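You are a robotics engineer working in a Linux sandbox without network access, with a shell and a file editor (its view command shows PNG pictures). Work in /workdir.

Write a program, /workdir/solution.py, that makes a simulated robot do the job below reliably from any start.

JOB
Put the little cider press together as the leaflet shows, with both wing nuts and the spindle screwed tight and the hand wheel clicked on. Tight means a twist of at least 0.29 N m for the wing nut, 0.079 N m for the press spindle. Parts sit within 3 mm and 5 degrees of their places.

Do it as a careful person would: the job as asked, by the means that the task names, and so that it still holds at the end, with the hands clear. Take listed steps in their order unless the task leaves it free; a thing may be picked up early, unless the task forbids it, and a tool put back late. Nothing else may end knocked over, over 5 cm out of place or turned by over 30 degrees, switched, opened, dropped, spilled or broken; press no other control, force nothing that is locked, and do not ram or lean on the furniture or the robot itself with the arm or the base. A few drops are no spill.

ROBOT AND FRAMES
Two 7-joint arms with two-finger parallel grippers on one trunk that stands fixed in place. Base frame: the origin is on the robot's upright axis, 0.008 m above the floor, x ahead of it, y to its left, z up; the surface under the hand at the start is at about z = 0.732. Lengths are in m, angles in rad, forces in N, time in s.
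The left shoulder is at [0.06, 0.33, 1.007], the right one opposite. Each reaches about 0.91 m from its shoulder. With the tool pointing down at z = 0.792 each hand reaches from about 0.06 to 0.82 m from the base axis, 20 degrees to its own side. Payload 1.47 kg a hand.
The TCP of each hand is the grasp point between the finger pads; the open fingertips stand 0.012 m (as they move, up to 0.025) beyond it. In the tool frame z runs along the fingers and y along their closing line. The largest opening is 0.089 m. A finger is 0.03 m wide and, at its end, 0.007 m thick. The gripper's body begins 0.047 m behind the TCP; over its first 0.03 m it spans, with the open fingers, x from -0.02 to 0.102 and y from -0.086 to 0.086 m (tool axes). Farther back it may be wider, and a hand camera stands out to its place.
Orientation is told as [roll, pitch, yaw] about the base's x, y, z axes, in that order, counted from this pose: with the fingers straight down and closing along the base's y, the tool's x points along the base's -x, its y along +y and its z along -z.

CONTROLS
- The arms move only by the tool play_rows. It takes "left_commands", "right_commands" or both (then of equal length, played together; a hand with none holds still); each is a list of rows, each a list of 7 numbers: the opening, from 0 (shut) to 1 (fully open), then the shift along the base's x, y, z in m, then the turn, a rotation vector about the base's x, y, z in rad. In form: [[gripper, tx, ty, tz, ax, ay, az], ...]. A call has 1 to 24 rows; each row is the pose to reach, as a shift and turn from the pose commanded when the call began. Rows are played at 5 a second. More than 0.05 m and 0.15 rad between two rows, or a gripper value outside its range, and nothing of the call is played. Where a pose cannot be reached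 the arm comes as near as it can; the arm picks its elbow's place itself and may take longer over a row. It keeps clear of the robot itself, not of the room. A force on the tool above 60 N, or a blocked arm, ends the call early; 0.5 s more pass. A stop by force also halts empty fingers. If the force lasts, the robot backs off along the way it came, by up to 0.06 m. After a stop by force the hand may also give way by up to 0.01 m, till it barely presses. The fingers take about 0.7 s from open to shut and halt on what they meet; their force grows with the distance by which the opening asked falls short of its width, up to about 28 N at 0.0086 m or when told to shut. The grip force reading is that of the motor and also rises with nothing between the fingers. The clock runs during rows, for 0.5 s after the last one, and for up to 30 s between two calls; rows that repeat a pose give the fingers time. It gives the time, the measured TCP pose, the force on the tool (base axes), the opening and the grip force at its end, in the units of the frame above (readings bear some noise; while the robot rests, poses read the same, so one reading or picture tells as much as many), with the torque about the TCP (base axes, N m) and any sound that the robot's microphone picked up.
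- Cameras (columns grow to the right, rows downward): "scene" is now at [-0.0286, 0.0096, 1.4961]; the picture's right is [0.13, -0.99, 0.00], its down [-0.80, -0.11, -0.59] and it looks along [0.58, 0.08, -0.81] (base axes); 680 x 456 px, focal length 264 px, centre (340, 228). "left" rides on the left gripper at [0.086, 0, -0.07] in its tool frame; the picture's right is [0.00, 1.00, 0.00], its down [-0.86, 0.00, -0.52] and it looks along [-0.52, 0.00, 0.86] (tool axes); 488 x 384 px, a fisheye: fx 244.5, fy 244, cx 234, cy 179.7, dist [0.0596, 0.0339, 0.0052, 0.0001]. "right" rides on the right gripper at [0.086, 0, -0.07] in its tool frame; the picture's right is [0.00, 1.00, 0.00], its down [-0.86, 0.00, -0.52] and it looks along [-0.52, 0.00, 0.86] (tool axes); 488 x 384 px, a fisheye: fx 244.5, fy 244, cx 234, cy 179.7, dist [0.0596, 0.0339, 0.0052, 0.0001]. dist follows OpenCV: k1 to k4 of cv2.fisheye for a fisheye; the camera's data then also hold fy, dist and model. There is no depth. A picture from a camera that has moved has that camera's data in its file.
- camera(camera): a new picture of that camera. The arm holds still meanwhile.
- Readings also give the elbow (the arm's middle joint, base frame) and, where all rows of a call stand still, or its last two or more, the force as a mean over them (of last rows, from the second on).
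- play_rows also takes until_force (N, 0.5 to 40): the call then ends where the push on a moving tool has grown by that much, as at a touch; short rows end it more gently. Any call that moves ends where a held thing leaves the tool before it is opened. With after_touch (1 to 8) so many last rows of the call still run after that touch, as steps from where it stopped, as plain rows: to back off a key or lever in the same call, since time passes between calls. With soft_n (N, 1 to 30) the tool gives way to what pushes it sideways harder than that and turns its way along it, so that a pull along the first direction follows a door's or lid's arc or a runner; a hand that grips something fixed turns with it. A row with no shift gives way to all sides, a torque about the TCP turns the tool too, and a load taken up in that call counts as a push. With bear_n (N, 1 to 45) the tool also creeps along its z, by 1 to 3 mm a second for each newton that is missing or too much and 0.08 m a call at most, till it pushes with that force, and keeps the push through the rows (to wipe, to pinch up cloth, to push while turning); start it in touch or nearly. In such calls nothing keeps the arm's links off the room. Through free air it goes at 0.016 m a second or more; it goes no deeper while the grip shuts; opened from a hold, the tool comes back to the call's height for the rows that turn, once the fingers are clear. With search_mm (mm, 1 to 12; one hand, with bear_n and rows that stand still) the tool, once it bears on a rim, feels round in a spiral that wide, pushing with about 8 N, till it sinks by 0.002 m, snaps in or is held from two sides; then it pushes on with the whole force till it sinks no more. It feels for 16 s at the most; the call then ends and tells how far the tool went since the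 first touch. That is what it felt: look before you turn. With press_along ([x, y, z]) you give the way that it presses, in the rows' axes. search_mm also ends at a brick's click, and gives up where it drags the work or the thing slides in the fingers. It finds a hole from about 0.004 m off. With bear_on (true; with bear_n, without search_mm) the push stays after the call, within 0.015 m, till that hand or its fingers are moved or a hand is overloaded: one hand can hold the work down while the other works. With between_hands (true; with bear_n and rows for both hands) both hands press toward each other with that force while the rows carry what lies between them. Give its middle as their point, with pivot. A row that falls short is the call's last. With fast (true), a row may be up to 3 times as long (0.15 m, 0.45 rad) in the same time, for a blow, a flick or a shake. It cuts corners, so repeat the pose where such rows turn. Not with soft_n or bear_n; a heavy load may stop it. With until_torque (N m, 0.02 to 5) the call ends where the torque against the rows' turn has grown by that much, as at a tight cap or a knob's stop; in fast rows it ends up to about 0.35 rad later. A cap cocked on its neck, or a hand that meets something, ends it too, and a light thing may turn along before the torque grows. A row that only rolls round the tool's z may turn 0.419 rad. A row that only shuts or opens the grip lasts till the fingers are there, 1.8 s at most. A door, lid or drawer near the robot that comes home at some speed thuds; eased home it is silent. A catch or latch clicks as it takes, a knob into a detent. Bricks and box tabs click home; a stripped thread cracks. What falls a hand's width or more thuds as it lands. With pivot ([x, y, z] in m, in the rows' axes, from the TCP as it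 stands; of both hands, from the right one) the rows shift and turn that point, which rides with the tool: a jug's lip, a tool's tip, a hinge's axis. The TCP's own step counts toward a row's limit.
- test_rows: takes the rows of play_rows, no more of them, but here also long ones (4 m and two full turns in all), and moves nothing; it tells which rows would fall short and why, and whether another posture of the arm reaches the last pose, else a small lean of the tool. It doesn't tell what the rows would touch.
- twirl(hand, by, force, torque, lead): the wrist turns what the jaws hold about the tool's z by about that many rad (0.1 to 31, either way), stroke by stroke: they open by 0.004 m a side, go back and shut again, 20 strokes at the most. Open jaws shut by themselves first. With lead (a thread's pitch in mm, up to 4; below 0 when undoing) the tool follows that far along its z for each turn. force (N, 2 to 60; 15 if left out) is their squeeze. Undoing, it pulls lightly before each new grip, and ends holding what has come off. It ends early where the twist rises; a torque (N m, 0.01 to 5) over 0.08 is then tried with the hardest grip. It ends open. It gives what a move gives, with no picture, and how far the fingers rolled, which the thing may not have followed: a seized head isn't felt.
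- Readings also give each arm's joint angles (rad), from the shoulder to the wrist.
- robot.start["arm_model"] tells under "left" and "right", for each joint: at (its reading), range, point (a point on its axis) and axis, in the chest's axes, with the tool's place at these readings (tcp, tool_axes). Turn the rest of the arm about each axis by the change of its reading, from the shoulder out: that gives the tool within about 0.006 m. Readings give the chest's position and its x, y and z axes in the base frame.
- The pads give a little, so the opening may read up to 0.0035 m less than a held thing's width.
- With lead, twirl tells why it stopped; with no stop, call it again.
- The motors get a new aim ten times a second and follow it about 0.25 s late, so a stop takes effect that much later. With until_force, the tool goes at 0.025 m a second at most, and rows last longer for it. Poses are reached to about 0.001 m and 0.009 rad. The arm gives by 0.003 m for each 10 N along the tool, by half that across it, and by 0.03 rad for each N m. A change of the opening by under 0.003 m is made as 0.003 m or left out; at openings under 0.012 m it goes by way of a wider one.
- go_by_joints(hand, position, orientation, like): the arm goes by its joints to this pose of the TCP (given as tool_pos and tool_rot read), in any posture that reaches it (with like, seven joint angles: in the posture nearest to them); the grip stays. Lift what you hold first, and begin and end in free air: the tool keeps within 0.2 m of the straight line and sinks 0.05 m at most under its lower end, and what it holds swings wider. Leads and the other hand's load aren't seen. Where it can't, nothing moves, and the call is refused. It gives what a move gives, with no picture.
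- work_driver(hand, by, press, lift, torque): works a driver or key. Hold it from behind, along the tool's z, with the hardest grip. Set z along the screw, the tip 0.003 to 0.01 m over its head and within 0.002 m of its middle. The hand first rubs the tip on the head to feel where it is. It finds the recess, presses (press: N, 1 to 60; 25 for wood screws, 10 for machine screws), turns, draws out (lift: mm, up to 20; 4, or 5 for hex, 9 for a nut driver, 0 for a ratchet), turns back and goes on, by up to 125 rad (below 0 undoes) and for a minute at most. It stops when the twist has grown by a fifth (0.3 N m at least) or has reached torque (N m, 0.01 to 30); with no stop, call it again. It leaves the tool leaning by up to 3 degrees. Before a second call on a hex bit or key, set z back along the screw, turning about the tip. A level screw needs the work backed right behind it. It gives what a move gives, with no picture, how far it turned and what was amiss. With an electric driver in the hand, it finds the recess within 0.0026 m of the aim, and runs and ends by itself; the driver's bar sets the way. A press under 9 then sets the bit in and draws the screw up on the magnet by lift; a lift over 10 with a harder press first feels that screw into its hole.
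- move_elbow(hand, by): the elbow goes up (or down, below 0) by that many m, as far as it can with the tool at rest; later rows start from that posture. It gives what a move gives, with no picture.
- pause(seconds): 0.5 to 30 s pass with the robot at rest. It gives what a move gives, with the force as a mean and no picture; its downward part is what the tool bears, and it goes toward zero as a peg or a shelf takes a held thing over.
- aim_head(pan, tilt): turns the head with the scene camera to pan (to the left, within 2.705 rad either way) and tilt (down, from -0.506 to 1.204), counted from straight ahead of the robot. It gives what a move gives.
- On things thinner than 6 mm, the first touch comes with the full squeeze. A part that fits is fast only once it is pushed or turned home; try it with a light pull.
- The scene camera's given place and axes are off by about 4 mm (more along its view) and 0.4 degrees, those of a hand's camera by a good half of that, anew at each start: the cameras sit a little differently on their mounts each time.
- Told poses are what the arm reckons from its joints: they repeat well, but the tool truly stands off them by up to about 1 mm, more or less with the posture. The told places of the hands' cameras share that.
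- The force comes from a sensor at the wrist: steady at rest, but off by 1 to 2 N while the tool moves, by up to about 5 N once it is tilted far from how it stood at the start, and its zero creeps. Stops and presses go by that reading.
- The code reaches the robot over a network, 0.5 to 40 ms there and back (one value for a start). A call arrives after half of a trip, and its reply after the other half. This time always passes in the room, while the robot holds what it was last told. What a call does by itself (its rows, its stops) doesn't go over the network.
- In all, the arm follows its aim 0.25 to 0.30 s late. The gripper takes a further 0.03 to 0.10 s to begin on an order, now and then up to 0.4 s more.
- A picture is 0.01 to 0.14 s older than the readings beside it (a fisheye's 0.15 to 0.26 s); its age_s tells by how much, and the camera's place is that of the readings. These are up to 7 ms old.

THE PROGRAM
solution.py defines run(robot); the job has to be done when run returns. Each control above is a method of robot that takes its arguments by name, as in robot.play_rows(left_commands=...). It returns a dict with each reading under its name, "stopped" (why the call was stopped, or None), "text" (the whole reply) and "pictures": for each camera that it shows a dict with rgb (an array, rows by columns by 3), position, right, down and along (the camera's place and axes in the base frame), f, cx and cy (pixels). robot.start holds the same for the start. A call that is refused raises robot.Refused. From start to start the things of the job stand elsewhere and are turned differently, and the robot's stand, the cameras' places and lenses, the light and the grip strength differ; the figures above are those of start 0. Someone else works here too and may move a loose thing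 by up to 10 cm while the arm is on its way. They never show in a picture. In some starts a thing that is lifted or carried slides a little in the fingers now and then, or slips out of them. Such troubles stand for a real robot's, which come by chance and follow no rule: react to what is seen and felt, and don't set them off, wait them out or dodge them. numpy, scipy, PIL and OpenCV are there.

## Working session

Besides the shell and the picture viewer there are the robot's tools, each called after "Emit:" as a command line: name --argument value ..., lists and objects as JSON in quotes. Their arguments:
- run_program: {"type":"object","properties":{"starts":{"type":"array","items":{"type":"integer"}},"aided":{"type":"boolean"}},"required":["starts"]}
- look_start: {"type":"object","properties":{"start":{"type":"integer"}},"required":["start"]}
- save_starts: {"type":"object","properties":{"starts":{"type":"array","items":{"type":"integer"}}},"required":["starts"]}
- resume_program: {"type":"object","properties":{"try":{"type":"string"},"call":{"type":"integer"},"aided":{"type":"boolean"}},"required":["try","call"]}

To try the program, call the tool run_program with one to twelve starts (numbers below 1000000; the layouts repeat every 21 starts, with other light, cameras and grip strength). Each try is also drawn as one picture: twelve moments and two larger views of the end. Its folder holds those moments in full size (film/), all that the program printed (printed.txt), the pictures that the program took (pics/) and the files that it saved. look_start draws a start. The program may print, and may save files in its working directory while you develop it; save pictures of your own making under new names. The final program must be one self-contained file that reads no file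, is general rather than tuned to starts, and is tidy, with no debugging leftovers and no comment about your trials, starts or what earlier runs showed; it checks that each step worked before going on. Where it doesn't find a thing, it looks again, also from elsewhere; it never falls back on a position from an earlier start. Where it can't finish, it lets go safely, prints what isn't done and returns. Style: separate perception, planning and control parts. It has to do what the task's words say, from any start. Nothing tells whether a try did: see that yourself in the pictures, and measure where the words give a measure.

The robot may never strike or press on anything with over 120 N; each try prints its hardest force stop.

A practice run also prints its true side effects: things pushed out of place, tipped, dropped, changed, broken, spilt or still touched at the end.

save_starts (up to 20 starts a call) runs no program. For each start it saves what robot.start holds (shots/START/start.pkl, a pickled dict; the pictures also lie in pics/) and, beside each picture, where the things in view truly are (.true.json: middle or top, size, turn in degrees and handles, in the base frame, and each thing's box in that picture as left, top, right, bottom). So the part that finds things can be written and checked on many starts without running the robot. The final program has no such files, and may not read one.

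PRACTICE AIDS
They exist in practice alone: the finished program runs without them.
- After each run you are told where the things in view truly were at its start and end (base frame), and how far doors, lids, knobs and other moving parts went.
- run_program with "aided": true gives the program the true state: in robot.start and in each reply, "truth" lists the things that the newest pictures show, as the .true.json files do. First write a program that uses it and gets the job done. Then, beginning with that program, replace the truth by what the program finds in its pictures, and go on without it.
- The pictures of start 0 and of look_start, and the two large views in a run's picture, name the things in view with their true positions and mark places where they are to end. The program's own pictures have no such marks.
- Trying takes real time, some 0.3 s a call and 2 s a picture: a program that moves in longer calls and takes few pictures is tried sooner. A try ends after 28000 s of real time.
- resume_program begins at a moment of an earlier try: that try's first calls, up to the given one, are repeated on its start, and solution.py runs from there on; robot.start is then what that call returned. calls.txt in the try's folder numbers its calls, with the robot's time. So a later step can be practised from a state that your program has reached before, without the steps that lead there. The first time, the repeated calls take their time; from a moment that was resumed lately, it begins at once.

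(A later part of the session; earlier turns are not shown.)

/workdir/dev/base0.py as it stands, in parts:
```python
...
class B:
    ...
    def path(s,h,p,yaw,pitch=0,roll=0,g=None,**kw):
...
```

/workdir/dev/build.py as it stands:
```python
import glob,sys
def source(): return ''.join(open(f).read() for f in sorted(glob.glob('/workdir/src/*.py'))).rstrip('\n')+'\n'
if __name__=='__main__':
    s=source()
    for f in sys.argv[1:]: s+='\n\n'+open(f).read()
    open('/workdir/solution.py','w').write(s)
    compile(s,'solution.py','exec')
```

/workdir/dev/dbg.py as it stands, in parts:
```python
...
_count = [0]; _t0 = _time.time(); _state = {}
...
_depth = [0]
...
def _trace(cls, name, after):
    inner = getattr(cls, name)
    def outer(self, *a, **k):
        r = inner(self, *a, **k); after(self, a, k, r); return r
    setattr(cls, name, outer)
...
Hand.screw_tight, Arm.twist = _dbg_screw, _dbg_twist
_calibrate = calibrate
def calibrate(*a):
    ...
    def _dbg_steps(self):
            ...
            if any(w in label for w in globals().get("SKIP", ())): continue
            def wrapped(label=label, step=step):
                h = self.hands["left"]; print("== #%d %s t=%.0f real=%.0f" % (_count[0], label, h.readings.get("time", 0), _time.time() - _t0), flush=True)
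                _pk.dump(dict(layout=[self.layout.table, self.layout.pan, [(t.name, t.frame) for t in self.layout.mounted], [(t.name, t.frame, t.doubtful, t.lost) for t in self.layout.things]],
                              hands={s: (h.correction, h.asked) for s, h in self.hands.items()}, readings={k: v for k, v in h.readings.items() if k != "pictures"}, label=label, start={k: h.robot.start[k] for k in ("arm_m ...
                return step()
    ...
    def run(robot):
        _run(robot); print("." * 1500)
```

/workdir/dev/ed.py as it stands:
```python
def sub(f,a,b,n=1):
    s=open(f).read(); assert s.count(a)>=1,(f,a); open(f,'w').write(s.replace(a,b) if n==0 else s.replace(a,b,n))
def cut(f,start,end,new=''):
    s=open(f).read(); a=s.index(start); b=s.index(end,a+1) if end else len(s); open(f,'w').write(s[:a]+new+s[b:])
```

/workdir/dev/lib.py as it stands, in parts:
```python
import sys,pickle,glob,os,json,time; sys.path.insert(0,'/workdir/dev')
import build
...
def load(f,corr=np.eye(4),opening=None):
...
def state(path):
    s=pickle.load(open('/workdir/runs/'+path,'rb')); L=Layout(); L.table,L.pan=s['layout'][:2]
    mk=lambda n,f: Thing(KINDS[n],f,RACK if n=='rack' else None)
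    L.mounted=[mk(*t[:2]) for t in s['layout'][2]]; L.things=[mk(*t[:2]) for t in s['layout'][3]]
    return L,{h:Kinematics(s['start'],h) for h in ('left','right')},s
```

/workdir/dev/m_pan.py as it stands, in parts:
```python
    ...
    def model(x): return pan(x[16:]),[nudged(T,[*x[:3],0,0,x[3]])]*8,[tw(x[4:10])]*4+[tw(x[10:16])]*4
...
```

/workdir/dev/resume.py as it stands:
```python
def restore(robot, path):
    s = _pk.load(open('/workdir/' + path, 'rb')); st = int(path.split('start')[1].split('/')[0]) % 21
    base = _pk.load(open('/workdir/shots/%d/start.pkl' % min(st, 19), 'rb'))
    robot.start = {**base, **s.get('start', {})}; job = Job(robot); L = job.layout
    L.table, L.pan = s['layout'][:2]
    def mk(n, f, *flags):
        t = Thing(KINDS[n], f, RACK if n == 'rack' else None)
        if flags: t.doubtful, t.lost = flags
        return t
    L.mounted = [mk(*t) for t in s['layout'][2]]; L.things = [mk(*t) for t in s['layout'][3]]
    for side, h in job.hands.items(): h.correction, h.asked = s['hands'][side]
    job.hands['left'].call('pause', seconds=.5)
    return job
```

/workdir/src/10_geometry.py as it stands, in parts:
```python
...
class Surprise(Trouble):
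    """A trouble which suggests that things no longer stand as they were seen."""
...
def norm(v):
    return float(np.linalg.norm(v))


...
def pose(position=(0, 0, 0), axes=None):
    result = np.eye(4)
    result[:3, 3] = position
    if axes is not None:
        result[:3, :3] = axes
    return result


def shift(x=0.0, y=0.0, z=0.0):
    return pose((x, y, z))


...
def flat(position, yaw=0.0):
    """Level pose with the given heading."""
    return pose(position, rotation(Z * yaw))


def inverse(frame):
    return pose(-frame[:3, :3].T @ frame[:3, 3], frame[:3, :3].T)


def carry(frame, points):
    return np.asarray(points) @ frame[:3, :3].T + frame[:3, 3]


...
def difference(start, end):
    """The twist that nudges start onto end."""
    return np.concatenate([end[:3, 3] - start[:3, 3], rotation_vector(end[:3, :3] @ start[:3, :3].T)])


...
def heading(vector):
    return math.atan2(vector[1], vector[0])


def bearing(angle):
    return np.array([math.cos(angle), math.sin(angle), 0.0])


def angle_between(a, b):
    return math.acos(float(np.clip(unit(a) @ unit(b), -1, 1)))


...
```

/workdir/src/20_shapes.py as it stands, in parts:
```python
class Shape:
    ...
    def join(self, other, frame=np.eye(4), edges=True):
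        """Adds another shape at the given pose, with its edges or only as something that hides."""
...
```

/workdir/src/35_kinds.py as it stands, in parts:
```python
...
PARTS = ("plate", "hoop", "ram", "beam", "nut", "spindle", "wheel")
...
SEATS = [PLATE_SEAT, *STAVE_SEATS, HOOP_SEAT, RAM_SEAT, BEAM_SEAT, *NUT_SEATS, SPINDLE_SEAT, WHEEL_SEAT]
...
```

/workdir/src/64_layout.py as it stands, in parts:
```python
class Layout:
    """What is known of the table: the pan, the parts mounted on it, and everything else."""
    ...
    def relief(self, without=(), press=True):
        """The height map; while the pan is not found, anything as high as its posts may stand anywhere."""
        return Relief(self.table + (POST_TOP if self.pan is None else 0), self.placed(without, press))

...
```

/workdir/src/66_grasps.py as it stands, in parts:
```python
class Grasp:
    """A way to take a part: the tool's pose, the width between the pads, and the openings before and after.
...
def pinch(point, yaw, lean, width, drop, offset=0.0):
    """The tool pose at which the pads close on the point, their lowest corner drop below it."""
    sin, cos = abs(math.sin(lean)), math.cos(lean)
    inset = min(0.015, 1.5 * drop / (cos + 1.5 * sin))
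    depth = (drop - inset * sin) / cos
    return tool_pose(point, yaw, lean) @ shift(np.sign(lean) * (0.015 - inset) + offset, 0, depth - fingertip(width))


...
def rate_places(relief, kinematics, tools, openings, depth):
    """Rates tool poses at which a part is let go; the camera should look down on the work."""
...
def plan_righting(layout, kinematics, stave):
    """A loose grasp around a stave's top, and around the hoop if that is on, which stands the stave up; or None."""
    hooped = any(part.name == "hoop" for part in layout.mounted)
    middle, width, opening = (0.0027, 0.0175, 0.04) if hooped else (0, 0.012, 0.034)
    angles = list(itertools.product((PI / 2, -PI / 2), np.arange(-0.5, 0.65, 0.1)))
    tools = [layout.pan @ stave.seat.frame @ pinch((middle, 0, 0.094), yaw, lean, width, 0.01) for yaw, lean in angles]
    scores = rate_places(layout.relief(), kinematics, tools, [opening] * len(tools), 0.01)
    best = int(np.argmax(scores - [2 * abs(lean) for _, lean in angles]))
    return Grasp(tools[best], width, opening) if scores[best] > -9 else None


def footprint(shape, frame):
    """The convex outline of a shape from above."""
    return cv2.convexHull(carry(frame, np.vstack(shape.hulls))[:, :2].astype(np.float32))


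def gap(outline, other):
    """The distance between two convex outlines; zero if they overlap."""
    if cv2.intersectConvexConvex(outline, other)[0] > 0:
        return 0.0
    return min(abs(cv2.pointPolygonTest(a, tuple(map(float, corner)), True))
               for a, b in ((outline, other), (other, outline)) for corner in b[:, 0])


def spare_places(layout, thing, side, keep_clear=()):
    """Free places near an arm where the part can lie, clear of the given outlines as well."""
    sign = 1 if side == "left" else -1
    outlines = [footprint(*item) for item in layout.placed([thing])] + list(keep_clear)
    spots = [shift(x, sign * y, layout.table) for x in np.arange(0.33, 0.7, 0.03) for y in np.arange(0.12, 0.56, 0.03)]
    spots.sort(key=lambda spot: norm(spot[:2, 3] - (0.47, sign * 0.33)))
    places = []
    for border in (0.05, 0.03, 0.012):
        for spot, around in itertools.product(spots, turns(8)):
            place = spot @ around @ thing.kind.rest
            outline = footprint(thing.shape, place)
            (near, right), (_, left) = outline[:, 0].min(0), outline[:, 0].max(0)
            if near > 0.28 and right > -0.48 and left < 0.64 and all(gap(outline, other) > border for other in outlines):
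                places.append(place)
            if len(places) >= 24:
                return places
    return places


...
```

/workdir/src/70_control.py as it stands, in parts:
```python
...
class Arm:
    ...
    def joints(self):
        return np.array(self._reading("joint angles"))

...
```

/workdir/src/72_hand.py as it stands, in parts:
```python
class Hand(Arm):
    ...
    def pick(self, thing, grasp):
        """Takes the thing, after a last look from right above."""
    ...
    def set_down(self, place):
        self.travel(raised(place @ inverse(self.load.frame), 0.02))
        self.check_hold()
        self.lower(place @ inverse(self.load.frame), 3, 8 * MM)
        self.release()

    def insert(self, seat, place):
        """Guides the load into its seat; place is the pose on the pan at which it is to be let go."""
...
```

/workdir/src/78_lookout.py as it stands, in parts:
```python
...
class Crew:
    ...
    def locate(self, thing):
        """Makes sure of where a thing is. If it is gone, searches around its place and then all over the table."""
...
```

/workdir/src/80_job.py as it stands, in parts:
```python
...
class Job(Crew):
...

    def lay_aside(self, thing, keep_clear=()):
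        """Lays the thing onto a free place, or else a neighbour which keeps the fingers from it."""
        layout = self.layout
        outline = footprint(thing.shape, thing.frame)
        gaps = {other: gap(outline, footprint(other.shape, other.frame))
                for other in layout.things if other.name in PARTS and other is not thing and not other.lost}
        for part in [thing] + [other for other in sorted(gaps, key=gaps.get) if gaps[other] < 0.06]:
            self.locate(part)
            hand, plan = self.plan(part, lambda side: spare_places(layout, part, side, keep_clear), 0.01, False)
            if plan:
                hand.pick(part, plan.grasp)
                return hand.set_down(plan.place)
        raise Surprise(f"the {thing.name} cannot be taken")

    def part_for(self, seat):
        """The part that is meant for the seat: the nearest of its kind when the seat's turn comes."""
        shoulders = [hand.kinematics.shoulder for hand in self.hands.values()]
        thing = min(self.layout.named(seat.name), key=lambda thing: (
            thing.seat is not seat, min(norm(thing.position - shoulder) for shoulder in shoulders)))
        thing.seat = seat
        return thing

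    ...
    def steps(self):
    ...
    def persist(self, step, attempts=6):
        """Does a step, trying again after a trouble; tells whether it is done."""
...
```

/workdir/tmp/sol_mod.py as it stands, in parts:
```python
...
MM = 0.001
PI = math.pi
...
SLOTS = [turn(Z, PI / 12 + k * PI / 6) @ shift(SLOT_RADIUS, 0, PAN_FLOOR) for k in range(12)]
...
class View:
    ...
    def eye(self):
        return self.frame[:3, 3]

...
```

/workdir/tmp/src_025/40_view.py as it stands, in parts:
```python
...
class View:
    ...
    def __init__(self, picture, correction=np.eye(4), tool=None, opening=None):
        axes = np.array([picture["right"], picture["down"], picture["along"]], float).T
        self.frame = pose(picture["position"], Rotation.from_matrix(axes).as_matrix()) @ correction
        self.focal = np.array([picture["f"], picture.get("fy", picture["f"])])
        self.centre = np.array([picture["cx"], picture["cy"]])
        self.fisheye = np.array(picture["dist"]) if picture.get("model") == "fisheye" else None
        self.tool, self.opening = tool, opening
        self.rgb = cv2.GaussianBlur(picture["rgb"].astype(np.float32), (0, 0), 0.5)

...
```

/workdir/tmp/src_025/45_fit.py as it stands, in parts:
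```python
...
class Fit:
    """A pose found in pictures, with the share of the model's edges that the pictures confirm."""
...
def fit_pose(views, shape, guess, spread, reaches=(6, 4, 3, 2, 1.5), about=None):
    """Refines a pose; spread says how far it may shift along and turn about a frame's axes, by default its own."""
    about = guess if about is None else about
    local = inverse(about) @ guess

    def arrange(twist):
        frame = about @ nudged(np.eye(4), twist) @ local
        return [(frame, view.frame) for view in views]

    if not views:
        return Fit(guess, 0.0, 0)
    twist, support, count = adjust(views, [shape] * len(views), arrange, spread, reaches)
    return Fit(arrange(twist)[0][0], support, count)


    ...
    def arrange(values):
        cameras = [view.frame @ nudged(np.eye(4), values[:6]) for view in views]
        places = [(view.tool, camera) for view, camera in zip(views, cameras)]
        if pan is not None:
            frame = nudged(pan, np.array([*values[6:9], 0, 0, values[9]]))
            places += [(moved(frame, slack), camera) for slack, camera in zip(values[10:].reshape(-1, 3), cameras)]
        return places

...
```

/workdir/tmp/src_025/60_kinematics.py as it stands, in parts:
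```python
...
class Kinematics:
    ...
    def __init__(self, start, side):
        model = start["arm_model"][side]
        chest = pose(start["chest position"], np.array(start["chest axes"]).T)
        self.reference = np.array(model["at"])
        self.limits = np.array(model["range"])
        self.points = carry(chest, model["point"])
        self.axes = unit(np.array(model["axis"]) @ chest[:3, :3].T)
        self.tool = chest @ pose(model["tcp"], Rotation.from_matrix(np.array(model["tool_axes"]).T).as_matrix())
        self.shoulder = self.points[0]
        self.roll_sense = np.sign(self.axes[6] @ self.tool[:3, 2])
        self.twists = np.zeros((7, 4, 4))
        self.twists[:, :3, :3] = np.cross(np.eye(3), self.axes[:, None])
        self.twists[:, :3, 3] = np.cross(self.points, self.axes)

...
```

```bash
cd /workdir && cat > tmp/e.py <<'EOF'
import sys; sys.path.insert(0,'/workdir/dev')
from ed import *
S='/workdir/src/'
cut(S+'80_job.py','    def lay_aside','    def part_for','''    def relocate(self, thing, keep_clear):
        """Lays the thing onto a free place, if a hand can take it; tells whether it did."""
        self.locate(thing)
        hand, plan = self.plan(thing, lambda side: spare_places(self.layout, thing, side, keep_clear), 0.01, False)
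        if plan:
            hand.pick(thing, plan.grasp)
            hand.set_down(plan.place)
        return bool(plan)

    def lay_aside(self, thing, keep_clear=()):
        """Lays the thing onto a free place; neighbours that keep the fingers from it go first."""
        if not self.relocate(thing, keep_clear) and not any(
                self.relocate(other, keep_clear) and self.relocate(thing, keep_clear)
                for other in neighbours(self.layout, thing)):
            raise Surprise(f"the {thing.name} cannot be taken")

''')
sub(S+'66_grasps.py','def spare_places','''def neighbours(layout, thing):
    """The loose parts close to the thing, the closest first."""
    outline = footprint(thing.shape, thing.frame)
    gaps = {other: gap(outline, footprint(other.shape, other.frame))
            for other in layout.things if other.name in PARTS and other is not thing and not other.lost}
    return [other for other in sorted(gaps, key=gaps.get) if gaps[other] < 0.06]


def spare_places''')
D='/workdir/dev/dbg.py'
sub(D,'''_calibrate = calibrate''','''_fs = Layout.follow_staves
def _dbg_fs(self, views):
    _depth[0] += 1
    try: _fs(self, views)
    finally: _depth[0] -= 1
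    print("   leans", *["%d:%.0f" % (SLOTS.index(p.seat.frame) if False else round((np.degrees(heading(p.seat.frame[:3, 3])) - 15) / 30) % 12, np.degrees(difference(np.eye(4), inverse(p.seat.frame) @ p.frame)[4]) if False else np.degrees(p.frame[:3, 2] @ p.seat.frame[:3, 0])) for p in self.mounted if p.name == "stave"], "| true", _true_leans())
Layout.follow_staves = _dbg_fs
def _true_parts():
    T = _state.get("truth") or []; t = [t for t in T if t["name"] == "press pan"]
    if not t: return []
    t = t[0]; a = np.radians(t["yaw"]); P = flat(np.array([*t["centre"][:2], t["foot_top_z"][0]]) + 0.0115 * bearing(a + PI / 2), a)
    return [(t["name"].split()[-1], carry(inverse(P), t["centre"]) * 1000, t.get("tilt")) for t in T if t["name"] != "press pan"]
def _true_leans():
    return [(round((np.degrees(heading(c)) - 15) / 30) % 12, round(norm(c[:2]), 1), tilt) for n, c, tilt in _true_parts() if n == "stave" and norm(c[:2]) < 125 and tilt >= 2]
_trace(Hand, "enclose", lambda h, a, k, r: print("   #%d enclosed" % _count[0]))
_trace(Arm, "raise_elbow", lambda h, a, k, r: print("   #%d elbow %s %.2f" % (_count[0], h.side[0], h.joints[2])))
_trace(Arm, "ease_off", lambda h, a, k, r: norm((h.force - a[0])[:2]) > 1 and print("   #%d eased" % _count[0], h.force - a[0]))
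_calibrate = calibrate''')
sub(D,'''            def wrapped(label=label, step=step):
''','''            def wrapped(label=label, step=step):
                if "upright" in label: return step()
''')
sub(D,'''        _run(robot); print("." * 1500)''','''        _run(robot); _final(robot)
def _final(robot):
    if _state.get("truth"):
        _state["truth"] = robot.camera(camera="scene")["truth"]
        print("FINAL", _true_leans(), sum(n == "stave" and abs(norm(c[:2]) - 66) < 3 for n, c, _ in _true_parts()), *[f"{n} {c} {t}" for n, c, t in _true_parts() if n != "stave"])
    print("." * 1500)''')
sub('/workdir/dev/resume.py','''    for side, h in job''','''    for p in L.mounted: p.seat = min((s for s in SEATS if s.name == p.name), key=lambda s: norm(s.frame[:3, 3] - p.position))
    for side, h in job''')
sub('/workdir/dev/lib.py','''    return L,{h''','''    for p in L.mounted: p.seat = min((s for s in SEATS if s.name == p.name), key=lambda s: norm(s.frame[:3, 3] - p.position))
    return L,{h''')
EOF
python3 tmp/e.py; cat > tmp/t11.py <<'EOF'
import sys; sys.path.insert(0,'/workdir/tmp'); sys.path.insert(0,'/workdir/dev')
from v import *
for run in sys.argv[1:]:
  for f in sorted(glob.glob(f'/workdir/runs/{run}/state*.pk')):
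    s=pickle.load(open(f,'rb'))
    if s['label'] in('mounting the hoop','mounting the ram','mounting the beam'):
        L,K,s=state(f.split('runs/')[1]); out=[]
        for p in L.mounted:
            if p.name=='stave':
                g=[plan_righting(L,K[h],p) for h in K]; out.append('/'.join('-' if x is None else '%.0f'%np.degrees(angle_between(x.tool[:3,2],-Z)) for x in g))
        print(run,s['label'][-4:],*out)
EOF
python3 tmp/t11.py 025_start23 025_start26 025_start31
```

```text
025_start23 hoop 11/11 11/11 11/11 11/11 0/11 0/0 11/0 0/0 0/0 0/0 0/0 0/0
025_start23  ram 11/11 11/11 -/- 11/11 0/11 0/0 11/0 0/0 0/0 0/0 0/0 0/0
025_start23 beam 11/11 11/11 11/11 11/11 0/11 6/6 11/0 0/0 0/0 0/0 0/0 0/0
025_start26 hoop 11/11 11/6 11/11 11/11 0/11 0/0 11/0 6/6 0/0 0/0 0/0 0/0
025_start26  ram 11/11 11/- 11/11 11/11 0/11 0/0 11/0 0/0 0/0 0/0 0/0 0/0
025_start26 beam 11/11 11/- 11/11 11/11 0/11 0/0 11/0 0/0 0/0 0/0 0/0 0/0
025_start31 hoop 11/11 11/- 11/11 11/11 0/11 0/- 11/0 0/0 6/6 0/23 0/0 0/6
025_start31  ram -/- 11/- 11/11 11/11 0/11 0/- 11/0 0/0 0/0 0/23 6/6 0/6
025_start31 beam 11/11 11/- 11/11 11/11 0/11 0/- 11/0 0/0 0/0 0/17 0/0 0/6
```

```bash
cd /workdir && cat > tmp/e.py <<'EOF'
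import sys; sys.path.insert(0,'/workdir/dev')
from ed import *
S='/workdir/src/'
cut(S+'66_grasps.py','    middle, width, opening = (0.0027','    return Grasp(tools[best]','''    middle, width, opening = (0.0027, 0.0175, 0.038) if hooped else (0, 0.012, 0.034)
    options = list(itertools.product((PI / 2, -PI / 2), np.arange(-0.4, 0.55, 0.05), (0, -3 * MM, 3 * MM)))
    tools = [layout.pan @ stave.seat.frame @ pinch((middle, 0, 0.094), yaw, lean, width, 0.01, offset)
             for yaw, lean, offset in options]
    scores = rate_places(layout.relief(), kinematics, tools, [opening] * len(tools), 0.01)
    best = int(np.argmax(scores - [2 * abs(lean) + 100 * abs(offset) for _, lean, offset in options]))
''')
EOF
python3 tmp/e.py; python3 tmp/t11.py 025_start23 025_start26 025_start31; python3 dev/build.py dev/dbg.py
```

```text
025_start23 hoop 9/9 9/9 9/9 9/9 0/9 0/0 9/0 0/0 0/0 0/0 0/0 0/0
025_start23  ram 9/9 9/9 9/9 9/9 0/9 0/0 9/0 0/0 0/0 3/3 0/0 0/0
025_start23 beam 9/9 9/9 9/9 9/9 0/9 0/0 9/0 0/0 0/0 0/0 0/0 0/0
025_start26 hoop 9/9 9/3 9/9 9/9 0/9 0/0 9/3 3/3 0/0 0/0 0/0 0/0
025_start26  ram 9/9 9/6 9/9 9/9 0/9 0/0 9/0 0/0 0/0 0/0 3/3 0/0
025_start26 beam 9/9 9/6 9/9 9/9 0/9 0/0 9/0 0/0 0/0 0/0 0/0 0/0
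025_start31 hoop 9/9 11/6 11/11 9/9 0/9 0/- 9/0 0/0 6/6 0/23 3/3 0/6
025_start31  ram 6/6 9/- 9/9 9/9 0/9 0/- 9/0 0/0 0/0 0/20 0/0 0/6
025_start31 beam 9/9 9/- 9/9 9/9 0/9 0/- 9/0 0/0 0/0 0/20 0/0 0/3
```

```bash
cd /workdir && cat >> dev/resume.py <<'EOF'
def go_on(robot, path, stop=None):
    job = restore(robot, path); steps = list(job.steps()); label = _pk.load(open('/workdir/' + path, 'rb'))['label']
    n = len(job.layout.mounted); i = 0
    while n: n -= steps[i][0].startswith('mounting'); i += 1
    while steps[i][0] != label: i += 1
    for l, s in steps[i:]:
        if stop and stop in l: break
        if not job.persist(s): print('Not done', l); break
    job.persist(job.withdraw); _final(robot)
EOF
echo "def run(robot): go_on(robot,'runs/025_start26/state0381.pk')" > tmp/x.py; python3 dev/build.py dev/dbg.py dev/resume.py tmp/x.py
```

```text
(no output)
```

Emit:
resume_program --try "025_start26" --call 381 --aided true

```text
start 26: the program ran to its end; ended at 1640 s after 416 calls; force stops 0; side effects: none; picture: runs/031_start26/film.png
truly, at the start (base frame, m): press pan middle [0.653, 0.019, 0.84], turned -82.0 degrees; oak stave middle [0.629, 0.418, 0.794], turned -67.0 degrees; oak stave middle [0.681, 0.44, 0.794], turned -67.0 degrees; oak stave middle [0.646, 0.379, 0.794], turned -67.0 degrees; oak stave middle [0.697, 0.401, 0.794], turned -67.0 degrees; oak stave middle [0.662, 0.34, 0.794], turned -67.0 degrees; oak stave middle [0.714, 0.362, 0.794], turned -67.0 degrees; oak stave middle [0.678, 0.302, 0.794], turned -67.0 degrees; oak stave middle [0.73, 0.323, 0.794], turned -67.0 degrees; oak stave middle [0.695, 0.263, 0.794], turned -67.0 degrees; oak stave middle [0.746, 0.285, 0.794], turned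 -67.0 degrees; oak stave middle [0.711, 0.224, 0.794], turned -67.0 degrees; oak stave middle [0.762, 0.246, 0.794], turned -67.0 degrees; drain plate middle [0.361, 0.418, 0.744], turned 26.0 degrees; basket hoop middle [0.393, 0.194, 0.744], turned 97.0 degrees; press ram middle [0.717, -0.175, 0.793], turned -80.0 degrees
truly, at the end (base frame, m): press pan middle [0.55, 0.039, 0.84], turned -82.0 degrees; oak stave middle [0.536, 0.101, 0.814], turned -67.0 degrees; oak stave middle [0.509, 0.08, 0.814], turned 143.0 degrees; oak stave middle [0.57, 0.106, 0.814], turned -97.0 degrees; oak stave middle [0.522, -0.013, 0.814], turned -127.0 degrees; oak stave middle [0.554, -0.026, 0.814], turned -97.0 degrees; oak stave middle [0.614, 0.001, 0.814], turned -36.0 degrees; oak stave middle [0.588, -0.02, 0.814], turned 113.0 degrees; oak stave middle [0.622, 0.066, 0.814], turned -157.0 degrees; oak stave middle [0.601, 0.093, 0.814], turned -127.0 degrees; oak stave middle [0.501, 0.014, 0.814], turned -157.0 degrees; oak stave middle [0.496, 0.048, 0.814], turned -7.0 degrees; oak stave middle [0.627, 0.032, 0.814], turned -7.0 degrees; basket hoop middle [0.561, 0.04, 0.856], turned 15.0 degrees; press ram middle [0.561, 0.04, 0.829], turned 18.0 degrees; press crossbar middle [0.561, 0.04, 0.923], turned 98.0 degrees
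=1564 real=1036
   fit_press  v0383l sup 0.00 n 0 at [610.3  49.7 733.3] d [0. 0. 0.] [ 0.  0. -0.]
Trouble: the pan is not where it was.
   #386 elbow l 0.01
   #389 elbow r 0.02
   #397 elbow r -0.00
   #402 elbow l 0.01
   find_press  sup 0.00 n 0 at [610.3  49.7 730.5] d [0. 0. 0.] [ 0.  0. -0.]
   fit_resting board v0393r v0395r v0391r sup 0.79 n 616 at [ 777.  -273.8  735. ] d [-1.8 -1.1  1. ] [0.  0.  0.7]
   fit_resting wheel v0393r v0395r sup 0.78 n 500 at [ 907.6 -284.   733.8] d [ 0.5 -1.6  0.9] [-0.3 -0.1  0. ]
== #409 screwing the spindle tight t=1618 real=1068
solution.py:996: RuntimeWarning: invalid value encountered in cast
  cells = np.round((hull[:, :2] - self.CORNER) / self.CELL * 16).astype(np.int32)
   fit_press  v0411l sup 0.00 n 0 at [610.3  49.7 733.3] d [0. 0. 0.] [0. 0. 0.]
Trouble: the pan is not where it was.
Not done screwing the spindle tight
   #414 elbow l 0.03
FINAL [] 12 hoop [  0.5  -0.5 122. ] 0 ram [ 0.5 -0.5 95. ] 0 crossbar [  0.5  -0.5 189. ] 0
.........................................................................................................................................................................................................................................................................................................................................................................................................................................................................................................................................................................................................................................................................................................................................................................................................................................................................................................................................................................................................................................................................................................................................................................................................................................................................................................................................................................................................................................................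...................................................................................................
```

```bash
cd /workdir; head -75 runs/031_start26/printed.txt | cut -c1-230
```

```text
== #1 screwing the nut tight t=779 real=1
   #4 elbow r 0.09
   fit_press  v0007r sup 0.62 n 1114 at [561.4  40.2 733.3] d [0.2 0.7 0. ] [ 0.   0.  -0.2]
   fit_screw  v0007r sup 0.51 n 148 at [577.4 -62.8 938.8] d [ 1.1 -0.   6.5] [ 0.1  0.1 57.9]
   #9 lower 4N left 0.0 dxy [1.  0.1] F [0.2 0.5 0.1]
   twists  S1 S1 S2 S1 S1 S0 S1 S1 S1 S1 S0 S2 S1 0 31 30 32 36 25 31 33 51 54 59 60 54 64 55 tilt 0.6
   fit_press  v0081r v0083r sup 0.60 n 2311 at [561.5  39.9 733.7] d [ 0.2 -0.3  0.3] [ 0.   0.  -0.1]
   fit_screw  v0081r v0083r sup 0.57 n 285 at [577.  -62.8 933.2] d [0.6 0.3 0.5] [-0.   0.1 31.7]
== #83 mounting the nut t=968 real=334
   fit_closely nut v0087r v0092r sup 0.66 n 278 at [ 644.1 -337.2  744.3] d [ 0.5 -1.9  1.2] [ 0.7 -0.4  0.1]
   #95 elbow r -0.02
   fit_resting nut v0099r sup 0.71 n 138 at [ 643.8 -337.   743.7] d [-0.3  0.1 -0.6] [-0.9  0.6 -0.6]
   #103 lower 5N left 0.3 dxy [ 0.1 -0.2] F [ 0.5 -0.4  0. ]
   #104 shut 45.5 F [ 0.3 -0.2 -0.2] tilt 0
   fit_held  v0108r sup 0.75 n 122 at [16.  -0.4 15.7] d [-1.2  0.1  1. ] [-0.   0.3  0.1]
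   fit_press  v0108r sup 0.59 n 422 at [562.5  38.8 732.7] d [ 1.  -1.1 -0.6] [ 0.   0.  -0.2]
   #112 lower 5N left 2.0 dxy [-0.8  0.6] F [ 0.1  0.  -1.2]
   #120 elbow r 0.10
   fit_press  v0117r v0122r sup 0.60 n 2644 at [561.3  39.9 734. ] d [-1.2  1.1  0.7] [0.  0.  0.4]
   fit_seated  v0117r v0122r sup 0.59 n 294 at [546.6 143.  939.9] d [ 0.4  0.2 -0.1] [0.1 0.3 1. ]
== #122 screwing the nut tight t=1036 real=381
   #126 elbow l -0.16
   fit_press  v0129l sup 0.56 n 1153 at [561.6  41.3 733.3] d [ 0.3  1.4 -0.1] [ 0.   0.  -0.1]
   fit_screw  v0129l sup 0.53 n 158 at [547.1 144.5 939.8] d [0.4 0.3 7.5] [ -0.    0.2 135.6]
   #131 elbow l 0.03
   #133 lower 4N left -0.1 dxy [ 0.  -0.1] F [-0.3 -0.3  0.1]
   twists  S2 S3 S2 S1 S1 S2 S2 S2 S1 S2 S0 S2 S0 -1 19 16 10 32 33 32 26 48 35 47 43 64 47 59 72 tilt 0.4
   fit_press  v0205l v0207l sup 0.58 n 1898 at [561.7  41.2 733. ] d [ 0.1 -0.1 -0.3] [ 0.  0. -0.]
   fit_screw  v0205l v0207l sup 0.58 n 287 at [546.9 144.4 931.2] d [ 0.1  0.2 -0.8] [  0.3  -0.2 109.3]
== #207 mounting the spindle t=1235 real=725
   fit_closely spindle v0212r v0216r sup 0.51 n 355 at [ 715.6 -417.5  750.6] d [ 1.1 -0.3  1.7] [ 4.8 -0.   3.2]
   fit_resting spindle v0220r sup 0.41 n 164 at [ 715.7 -416.7  750.1] d [ 0.1  0.8 -0.4] [-0.9 -0.1  0.5]
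   #222 lower 5N left 0.3 dxy [0.3 0.7] F [ 0.  -0.4  0.3]
   #223 shut 28.8 F [0.6 0.2 2.3] tilt 9
   #226 elbow r 0.02
   fit_held  v0229r sup 0.53 n 113 at [-8.4 -0.4 18.5] d [-0.6  0.2  1.7] [ 0.  -0.4  0.6]
   fit_press  v0229r sup 0.58 n 153 at [560.5  40.9 733. ] d [-1.2 -0.3 -0.3] [0.  0.  0.1]
   #233 lower 5N left 1.0 dxy [ 1.  -0.3] F [ 0.1 -1.1 -1.1]
   fit_press  v0238r v0240r sup 0.50 n 2547 at [561.8  40.4 730.5] d [ 1.3 -0.5 -2.8] [0.  0.  0.1]
   fit_seated  v0238r v0240r sup 0.59 n 237 at [561.8  40.6 940.9] d [-0.   0.2  2.4] [-0.3 -0.1  0.5]
== #240 screwing the spindle tight t=1299 real=772
   fit_press  v0243r sup 0.36 n 1199 at [564.2  38.  730.1] d [ 2.5 -2.4 -3.2] [ 0.   0.  -0.5]
   fit_screw  v0243r sup 0.31 n 155 at [566.2  38.1 938.4] d [1.9 0.1 9.3] [ 0.1  0.1 -0.1]
   #245 lower 4N left 0.6 dxy [-0.  -0.2] F [ 0.2 -0.6  0. ]
   twists  S-1 S-3 -1 0 5 8 8 8 12 12 12 12 16 15 16 16 13 16 tilt 0.6
   #272 elbow r 0.07
   fit_press  v0275r v0277r sup 0.18 n 2777 at [565.1  39.1 733. ] d [ 0.8  1.1 -0.3] [ 0.   0.  -1.1]
Trouble: the pan is not where it was.
   #291 elbow l -0.02
   find_press  sup 0.17 n 3813 at [565.3  36.3 730.6] d [ 1.  -1.7  0.5] [ 0.   0.  -0.5]
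   fit_resting board v0282r v0284r v0280r sup 0.77 n 617 at [ 777.  -273.5  734.7] d [-1.9 -0.7  0.8] [0.  0.  0.7]
   fit_resting wheel v0282r v0284r sup 0.80 n 499 at [ 908.  -283.8  732.8] d [ 0.9 -1.3 -0. ] [-0.3 -0.6  0. ]
== #295 screwing the spindle tight t=1395 real=915
   fit_press  v0297l sup 0.07 n 1152 at [568.5  34.1 733.3] d [ 3.2 -2.2 -0. ] [0.  0.  1.1]
Trouble: the pan is not where it was.
   #301 elbow l 0.04
   #304 elbow r 0.02
   #312 elbow r 0.01
   #317 elbow l -0.08
   find_press  sup 0.10 n 3485 at [560.8  41.2 730.5] d [-4.4  4.9 -0.1] [ 0.   0.  87.8]
   fit_resting board v0308r v0310r v0306r sup 0.80 n 618 at [ 777.1 -272.9  735. ] d [-1.8 -0.2  1. ] [0.  0.  0.9]
   fit_resting wheel v0308r v0310r sup 0.80 n 500 at [ 907.5 -282.8  733.9] d [ 0.5 -0.4  1.1] [-0.4 -0.1  0. ]
== #324 screwing the spindle tight t=1452 real=954
   fit_press  v0326l sup 0.06 n 665 at [561.   41.5 733.1] d [ 0.1  0.2 -0.2] [ 0.   0.  -0.4]
Trouble: the pan is not where it was.
   #329 elbow l 0.10
   #332 elbow r 0.02
   #340 elbow r 0.02
   #345 elbow l 0.01
   find_press  sup 0.08 n 1686 at [561.1  42.5 730.5] d [0.3 1.3 0. ] [ 0.   0.  31.7]
   fit_resting board v0336r v0338r v0334r sup 0.78 n 614 at [ 777.6 -273.3  735.2] d [-1.3 -0.6  1.2] [0.  0.  0.7]
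   fit_resting wheel v0336r v0338r sup 0.77 n 500 at [ 908.2 -283.4  734.3] d [ 1.1 -1.   1.5] [-0.4 -0.4  0. ]
== #352 screwing the spindle tight t=1507 real=994
   fit_press  v0354l sup 0.04 n 9 at [561.2  42.9 733.3] d [ 0.   0.4 -0. ] [0. 0. 0.]
Trouble: the pan is not where it was.
```

```bash
cd /workdir && cat > tmp/e.py <<'EOF'
import sys; sys.path.insert(0,'/workdir/dev')
from ed import *
S='/workdir/src/'
sub(S+'10_geometry.py','''def shift(''','''def rigid(frame):
    """The pose with its axes made exactly square again."""
    return pose(frame[:3, 3], Rotation.from_matrix(frame[:3, :3]).as_matrix())


def shift(''')
sub(S+'45_fit.py','return Fit(arrange(twist)[0][0], support, count)','return Fit(rigid(arrange(twist)[0][0]), support, count)')
sub(S+'40_view.py','pose(picture["position"], Rotation.from_matrix(axes).as_matrix())','rigid(pose(picture["position"], axes))')
sub(S+'60_kinematics.py','''chest @ pose(model["tcp"], Rotation.from_matrix(np.array(model["tool_axes"]).T).as_matrix())''','''rigid(chest @ pose(model["tcp"], np.array(model["tool_axes"]).T))''')
EOF
python3 tmp/e.py; python3 dev/build.py dev/dbg.py
```

```text
(no output)
```

Emit:
run_program --starts '[35,36,37,38,39,40,41,42,43,44,45,54]' --aided true

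```text
start 35: the program ran to its end; ended at 2112 s after 1068 calls; force stops 0; side effects: none; picture: runs/032_start35/film.png
truly, at the start (base frame, m): press pan middle [0.64, 0.038, 0.839], turned -83.0 degrees; oak stave middle [0.634, 0.447, 0.793], turned -68.0 degrees; oak stave middle [0.685, 0.468, 0.793], turned -68.0 degrees; oak stave middle [0.649, 0.408, 0.793], turned -68.0 degrees; oak stave middle [0.701, 0.429, 0.793], turned -68.0 degrees; oak stave middle [0.665, 0.369, 0.793], turned -68.0 degrees; oak stave middle [0.717, 0.39, 0.793], turned -68.0 degrees; oak stave middle [0.681, 0.33, 0.793], turned -68.0 degrees; oak stave middle [0.733, 0.351, 0.793], turned -68.0 degrees; oak stave middle [0.696, 0.291, 0.793], turned -68.0 degrees; oak stave middle [0.748, 0.312, 0.793], turned -68.0 degrees; oak stave middle [0.712, 0.252, 0.793], turned -68.0 degrees; oak stave middle [0.764, 0.273, 0.793], turned -68.0 degrees; drain plate middle [0.361, 0.414, 0.743], turned 94.0 degrees; basket hoop middle [0.493, 0.27, 0.744], turned 105.0 degrees; press ram middle [0.781, -0.159, 0.792], turned -4.0 degrees
truly, at the end (base frame, m): press pan middle [0.499, 0.014, 0.839], turned -87.0 degrees; oak stave middle [0.489, 0.077, 0.813], turned -71.0 degrees; oak stave middle [0.554, 0.064, 0.813], turned -132.0 degrees; oak stave middle [0.524, 0.08, 0.813], turned -102.0 degrees; oak stave middle [0.466, -0.034, 0.813], turned -132.0 degrees; oak stave middle [0.496, -0.05, 0.813], turned -102.0 degrees; oak stave middle [0.445, 0.028, 0.813], turned -12.0 degrees; oak stave middle [0.531, -0.048, 0.813], turned 108.0 degrees; oak stave middle [0.572, 0.036, 0.813], turned 18.0 degrees; oak stave middle [0.46, 0.059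, 0.813], turned 138.0 degrees; oak stave middle [0.447, -0.005, 0.813], turned -162.0 degrees; oak stave middle [0.559, -0.029, 0.813], turned -42.0 degrees; oak stave middle [0.574, 0.001, 0.813], turned -13.0 degrees; drain plate middle [0.511, 0.015, 0.773], turned 52.0 degrees; basket hoop middle [0.51, 0.015, 0.856], turned -102.0 degrees; press ram middle [0.508, 0.014, 0.828], turned 89.0 degrees
. ]
   fit_resting wheel v1032r sup 0.68 n 232 at [ 847.3 -411.9  733.7] d [0.5 0.1 0.3] [ 0.1  0.9 -0. ]
   #1036 lower 5N left -0.9 dxy [-0.4  0.3] F [0.1 0.6 1.6]
   #1037 shut 55.3 F [-0.2  1.   1.4] tilt 30
   fit_held  v1041r sup 0.61 n 207 at [-12.2  -0.2  24.9] d [-1.8 -0.5  0.7] [ 0.  -3.6  0.1]
   fit_press  v1041r sup 0.65 n 762 at [510.3  13.9 732.7] d [0.3 0.  0.1] [ 0.   0.  -0.1]
   #1045 lower 5N left 10.3 dxy [-0.8  0.2] F [-0.2  0.5  0.5]
   #1049 lower 5N left 0.7 dxy [0.6 0.5] F [-0.2  0.6  2. ]
   #1053 elbow r 0.00
   fit_press  v1056r v1058r sup 0.65 n 2288 at [510.1  13.7 732.3] d [-0.1 -0.2 -0.3] [0.  0.  0.1]
   fit_seated  v1056r v1058r sup 0.67 n 436 at [509.9  13.6 948.4] d [-0.3 -0.1  1.1] [-0.2  0.4  0. ]
== #1058 clicking the wheel on t=2090 real=2648
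   #1060 lower 3N left -0.6 dxy [-0.2 -0.1] F [0.3 1.3 1.3]
   #1064 r ! heard: snap
The cider press is put together.
FINAL [] 12 plate [-0.4  0.5 40. ] 0 hoop [ -0.4  -0.5 123. ] 0 ram [ 0.5 -2.5 95. ] 0
............................................................................................................................................................................................................................................................................................................................................................................................................................................................................................................................................................................................................................................................................................................................................................................................................................................................................................................................................................................................................................................................................................................................................................................................................................................................................................................................................................................................................................................................................................................................................................

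start 36: the program ran to its end; ended at 1026 s after 537 calls; force stops 0; side effects: none; picture: runs/032_start36/film.png
truly, at the start (base frame, m): press pan middle [0.593, -0.01, 0.845], turned -92.0 degrees; oak stave middle [0.689, 0.394, 0.799], turned -88.0 degrees; oak stave middle [0.745, 0.396, 0.799], turned -88.0 degrees; oak stave middle [0.691, 0.352, 0.799], turned -88.0 degrees; oak stave middle [0.747, 0.354, 0.799], turned -88.0 degrees; oak stave middle [0.693, 0.31, 0.799], turned -88.0 degrees; oak stave middle [0.749, 0.312, 0.799], turned -88.0 degrees; oak stave middle [0.694, 0.268, 0.799], turned -88.0 degrees; oak stave middle [0.75, 0.27, 0.799], turned -88.0 degrees; oak stave middle [0.696, 0.226, 0.799], turned -88.0 degrees; oak stave middle [0.752, 0.228, 0.799], turned -88.0 degrees; oak stave middle [0.697, 0.184, 0.799], turned -88.0 degrees; oak stave middle [0.753, 0.186, 0.799], turned -88.0 degrees; drain plate middle [0.471, 0.425, 0.749], turned 73.0 degrees; basket hoop middle [0.546, 0.224, 0.749], turned -92.0 degrees; press ram middle [0.659, -0.215, 0.798], turned -96.0 degrees
truly, at the end (base frame, m): press pan middle [0.505, -0.034, 0.845], turned -100.0 degrees; oak stave middle [0.544, 0.024, 0.819], turned -115.0 degrees; oak stave middle [0.555, -0.09, 0.819], turned -55.0 degrees; oak stave middle [0.51, 0.03, 0.819], turned -85.0 degrees; oak stave middle [0.462, -0.074, 0.819], turned -145.0 degrees; oak stave middle [0.489, -0.096, 0.819], turned -115.0 degrees; oak stave middle [0.456, -0.009, 0.819], turned -25.0 degrees; oak stave middle [0.522, -0.102, 0.819], turned 95.0 degrees; oak stave middle [0.582, -0.03, 0.819], turned -175.0 degrees; oak stave middle [0.478, 0.018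, 0.819], turned 125.0 degrees; oak stave middle [0.45, -0.042, 0.819], turned -175.0 degrees; oak stave middle [0.57, 0.002, 0.819], turned -145.0 degrees; oak stave middle [0.672, 0.105, 0.744], turned -87.0 degrees; drain plate middle [0.518, -0.034, 0.779], turned 156.0 degrees; basket hoop middle [0.545, 0.225, 0.749], turned -92.0 degrees; press ram middle [0.659, -0.215, 0.798], turned -96.0 degrees
l=839
   #472 elbow l 0.04
   #476 elbow l 0.06
   search stave sup 0.10 n 351 at [774.  141.6 748.3] scores [0.47, 0.45, 0.44]
   #482 elbow r 0.01
   #490 elbow r 0.02
   #495 elbow l 0.01
   search stave sup 0.15 n 198 at [484.4 645.9 748.3] scores [0.77, 0.73, 0.69]
Trouble: the stave is not to be found.
== #501 mounting the stave t=968 real=874
   #506 elbow l 0.01
   #510 elbow l 0.07
   search stave sup 0.09 n 396 at [754.8 152.  748.3] scores [0.46, 0.46, 0.42]
   #516 elbow r 0.01
   #524 elbow r 0.01
   #529 elbow l 0.01
   search stave sup 0.13 n 198 at [484.2 645.8 748.2] scores [0.74, 0.72, 0.67]
Trouble: the stave is not to be found.
Not done: mounting the stave; standing the staves upright; mounting the hoop; mounting the ram; mounting the beam; mounting the nut; screwing the nut tight; mounting the spindle; screwing the spindle tight; mounting the wheel; clicking the wheel on.
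FINAL [] 11 plate [-2.3  1.3 40. ] 0 hoop [-262.   -17.1   10. ] 0 ram [151.5 171.6  59. ] 0
............................................................................................................................................................................................................................................................................................................................................................................................................................................................................................................................................................................................................................................................................................................................................................................................................................................................................................................................................................................................................................................................................................................................................................................................................................................................................................................................................................................................................................................................................................................................................................

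start 37: the program ran to its end; ended at 1932 s after 948 calls; force stops 0; side effects: none; picture: runs/032_start37/film.png
truly, at the start (base frame, m): press pan middle [0.568, 0.155, 0.848], turned -88.0 degrees; oak stave middle [0.663, 0.545, 0.802], turned -81.0 degrees; oak stave middle [0.718, 0.553, 0.802], turned -81.0 degrees; oak stave middle [0.669, 0.503, 0.802], turned -81.0 degrees; oak stave middle [0.725, 0.512, 0.802], turned -81.0 degrees; oak stave middle [0.676, 0.462, 0.802], turned -81.0 degrees; oak stave middle [0.731, 0.471, 0.802], turned -81.0 degrees; oak stave middle [0.683, 0.42, 0.802], turned -81.0 degrees; oak stave middle [0.738, 0.429, 0.802], turned -81.0 degrees; oak stave middle [0.689, 0.379, 0.802], turned -81.0 degrees; oak stave middle [0.745, 0.388, 0.802], turned -81.0 degrees; oak stave middle [0.696, 0.337, 0.802], turned -81.0 degrees; oak stave middle [0.751, 0.346, 0.802], turned -81.0 degrees; drain plate middle [0.539, 0.604, 0.752], turned -154.0 degrees; basket hoop middle [0.471, 0.426, 0.752], turned 101.0 degrees; press ram middle [0.625, -0.041, 0.801], turned -88.0 degrees
truly, at the end (base frame, m): press pan middle [0.438, 0.08, 0.848], turned -91.0 degrees; oak stave middle [0.496, 0.126, 0.822], turned -136.0 degrees; oak stave middle [0.513, 0.062, 0.822], turned -16.0 degrees; oak stave middle [0.466, 0.017, 0.822], turned 105.0 degrees; oak stave middle [0.513, 0.096, 0.822], turned -166.0 degrees; oak stave middle [0.467, 0.143, 0.822], turned -105.0 degrees; oak stave middle [0.495, 0.033, 0.822], turned -46.0 degrees; oak stave middle [0.433, 0.144, 0.822], turned -76.0 degrees; oak stave middle [0.402, 0.034, 0.822], turned -136.0 degrees; oak stave middle [0.431, 0.017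, 0.822], turned -106.0 degrees; oak stave middle [0.386, 0.097, 0.822], turned 164.0 degrees; oak stave middle [0.403, 0.127, 0.822], turned 134.0 degrees; oak stave middle [0.386, 0.063, 0.822], turned -165.0 degrees; drain plate middle [0.449, 0.081, 0.782], turned -155.0 degrees; basket hoop middle [0.45, 0.081, 0.864], turned -140.0 degrees; press ram middle [0.45, 0.079, 0.837], turned 2.0 degrees
15r sup 0.49 n 425 at [ 804.6 -146.8  743.4] d [-0.   0.9  2.5] [-2.2  1.3 -0. ]
   #917 elbow r 0.01
   fit_resting wheel v0921r sup 0.44 n 242 at [ 805.3 -146.7  742.3] d [ 0.7  0.2 -1.1] [ 0.7 -0.7 -0. ]
   #923 lower 5N left -0.3 dxy [ 0.6 -0.3] F [0.1 1.5 0.2]
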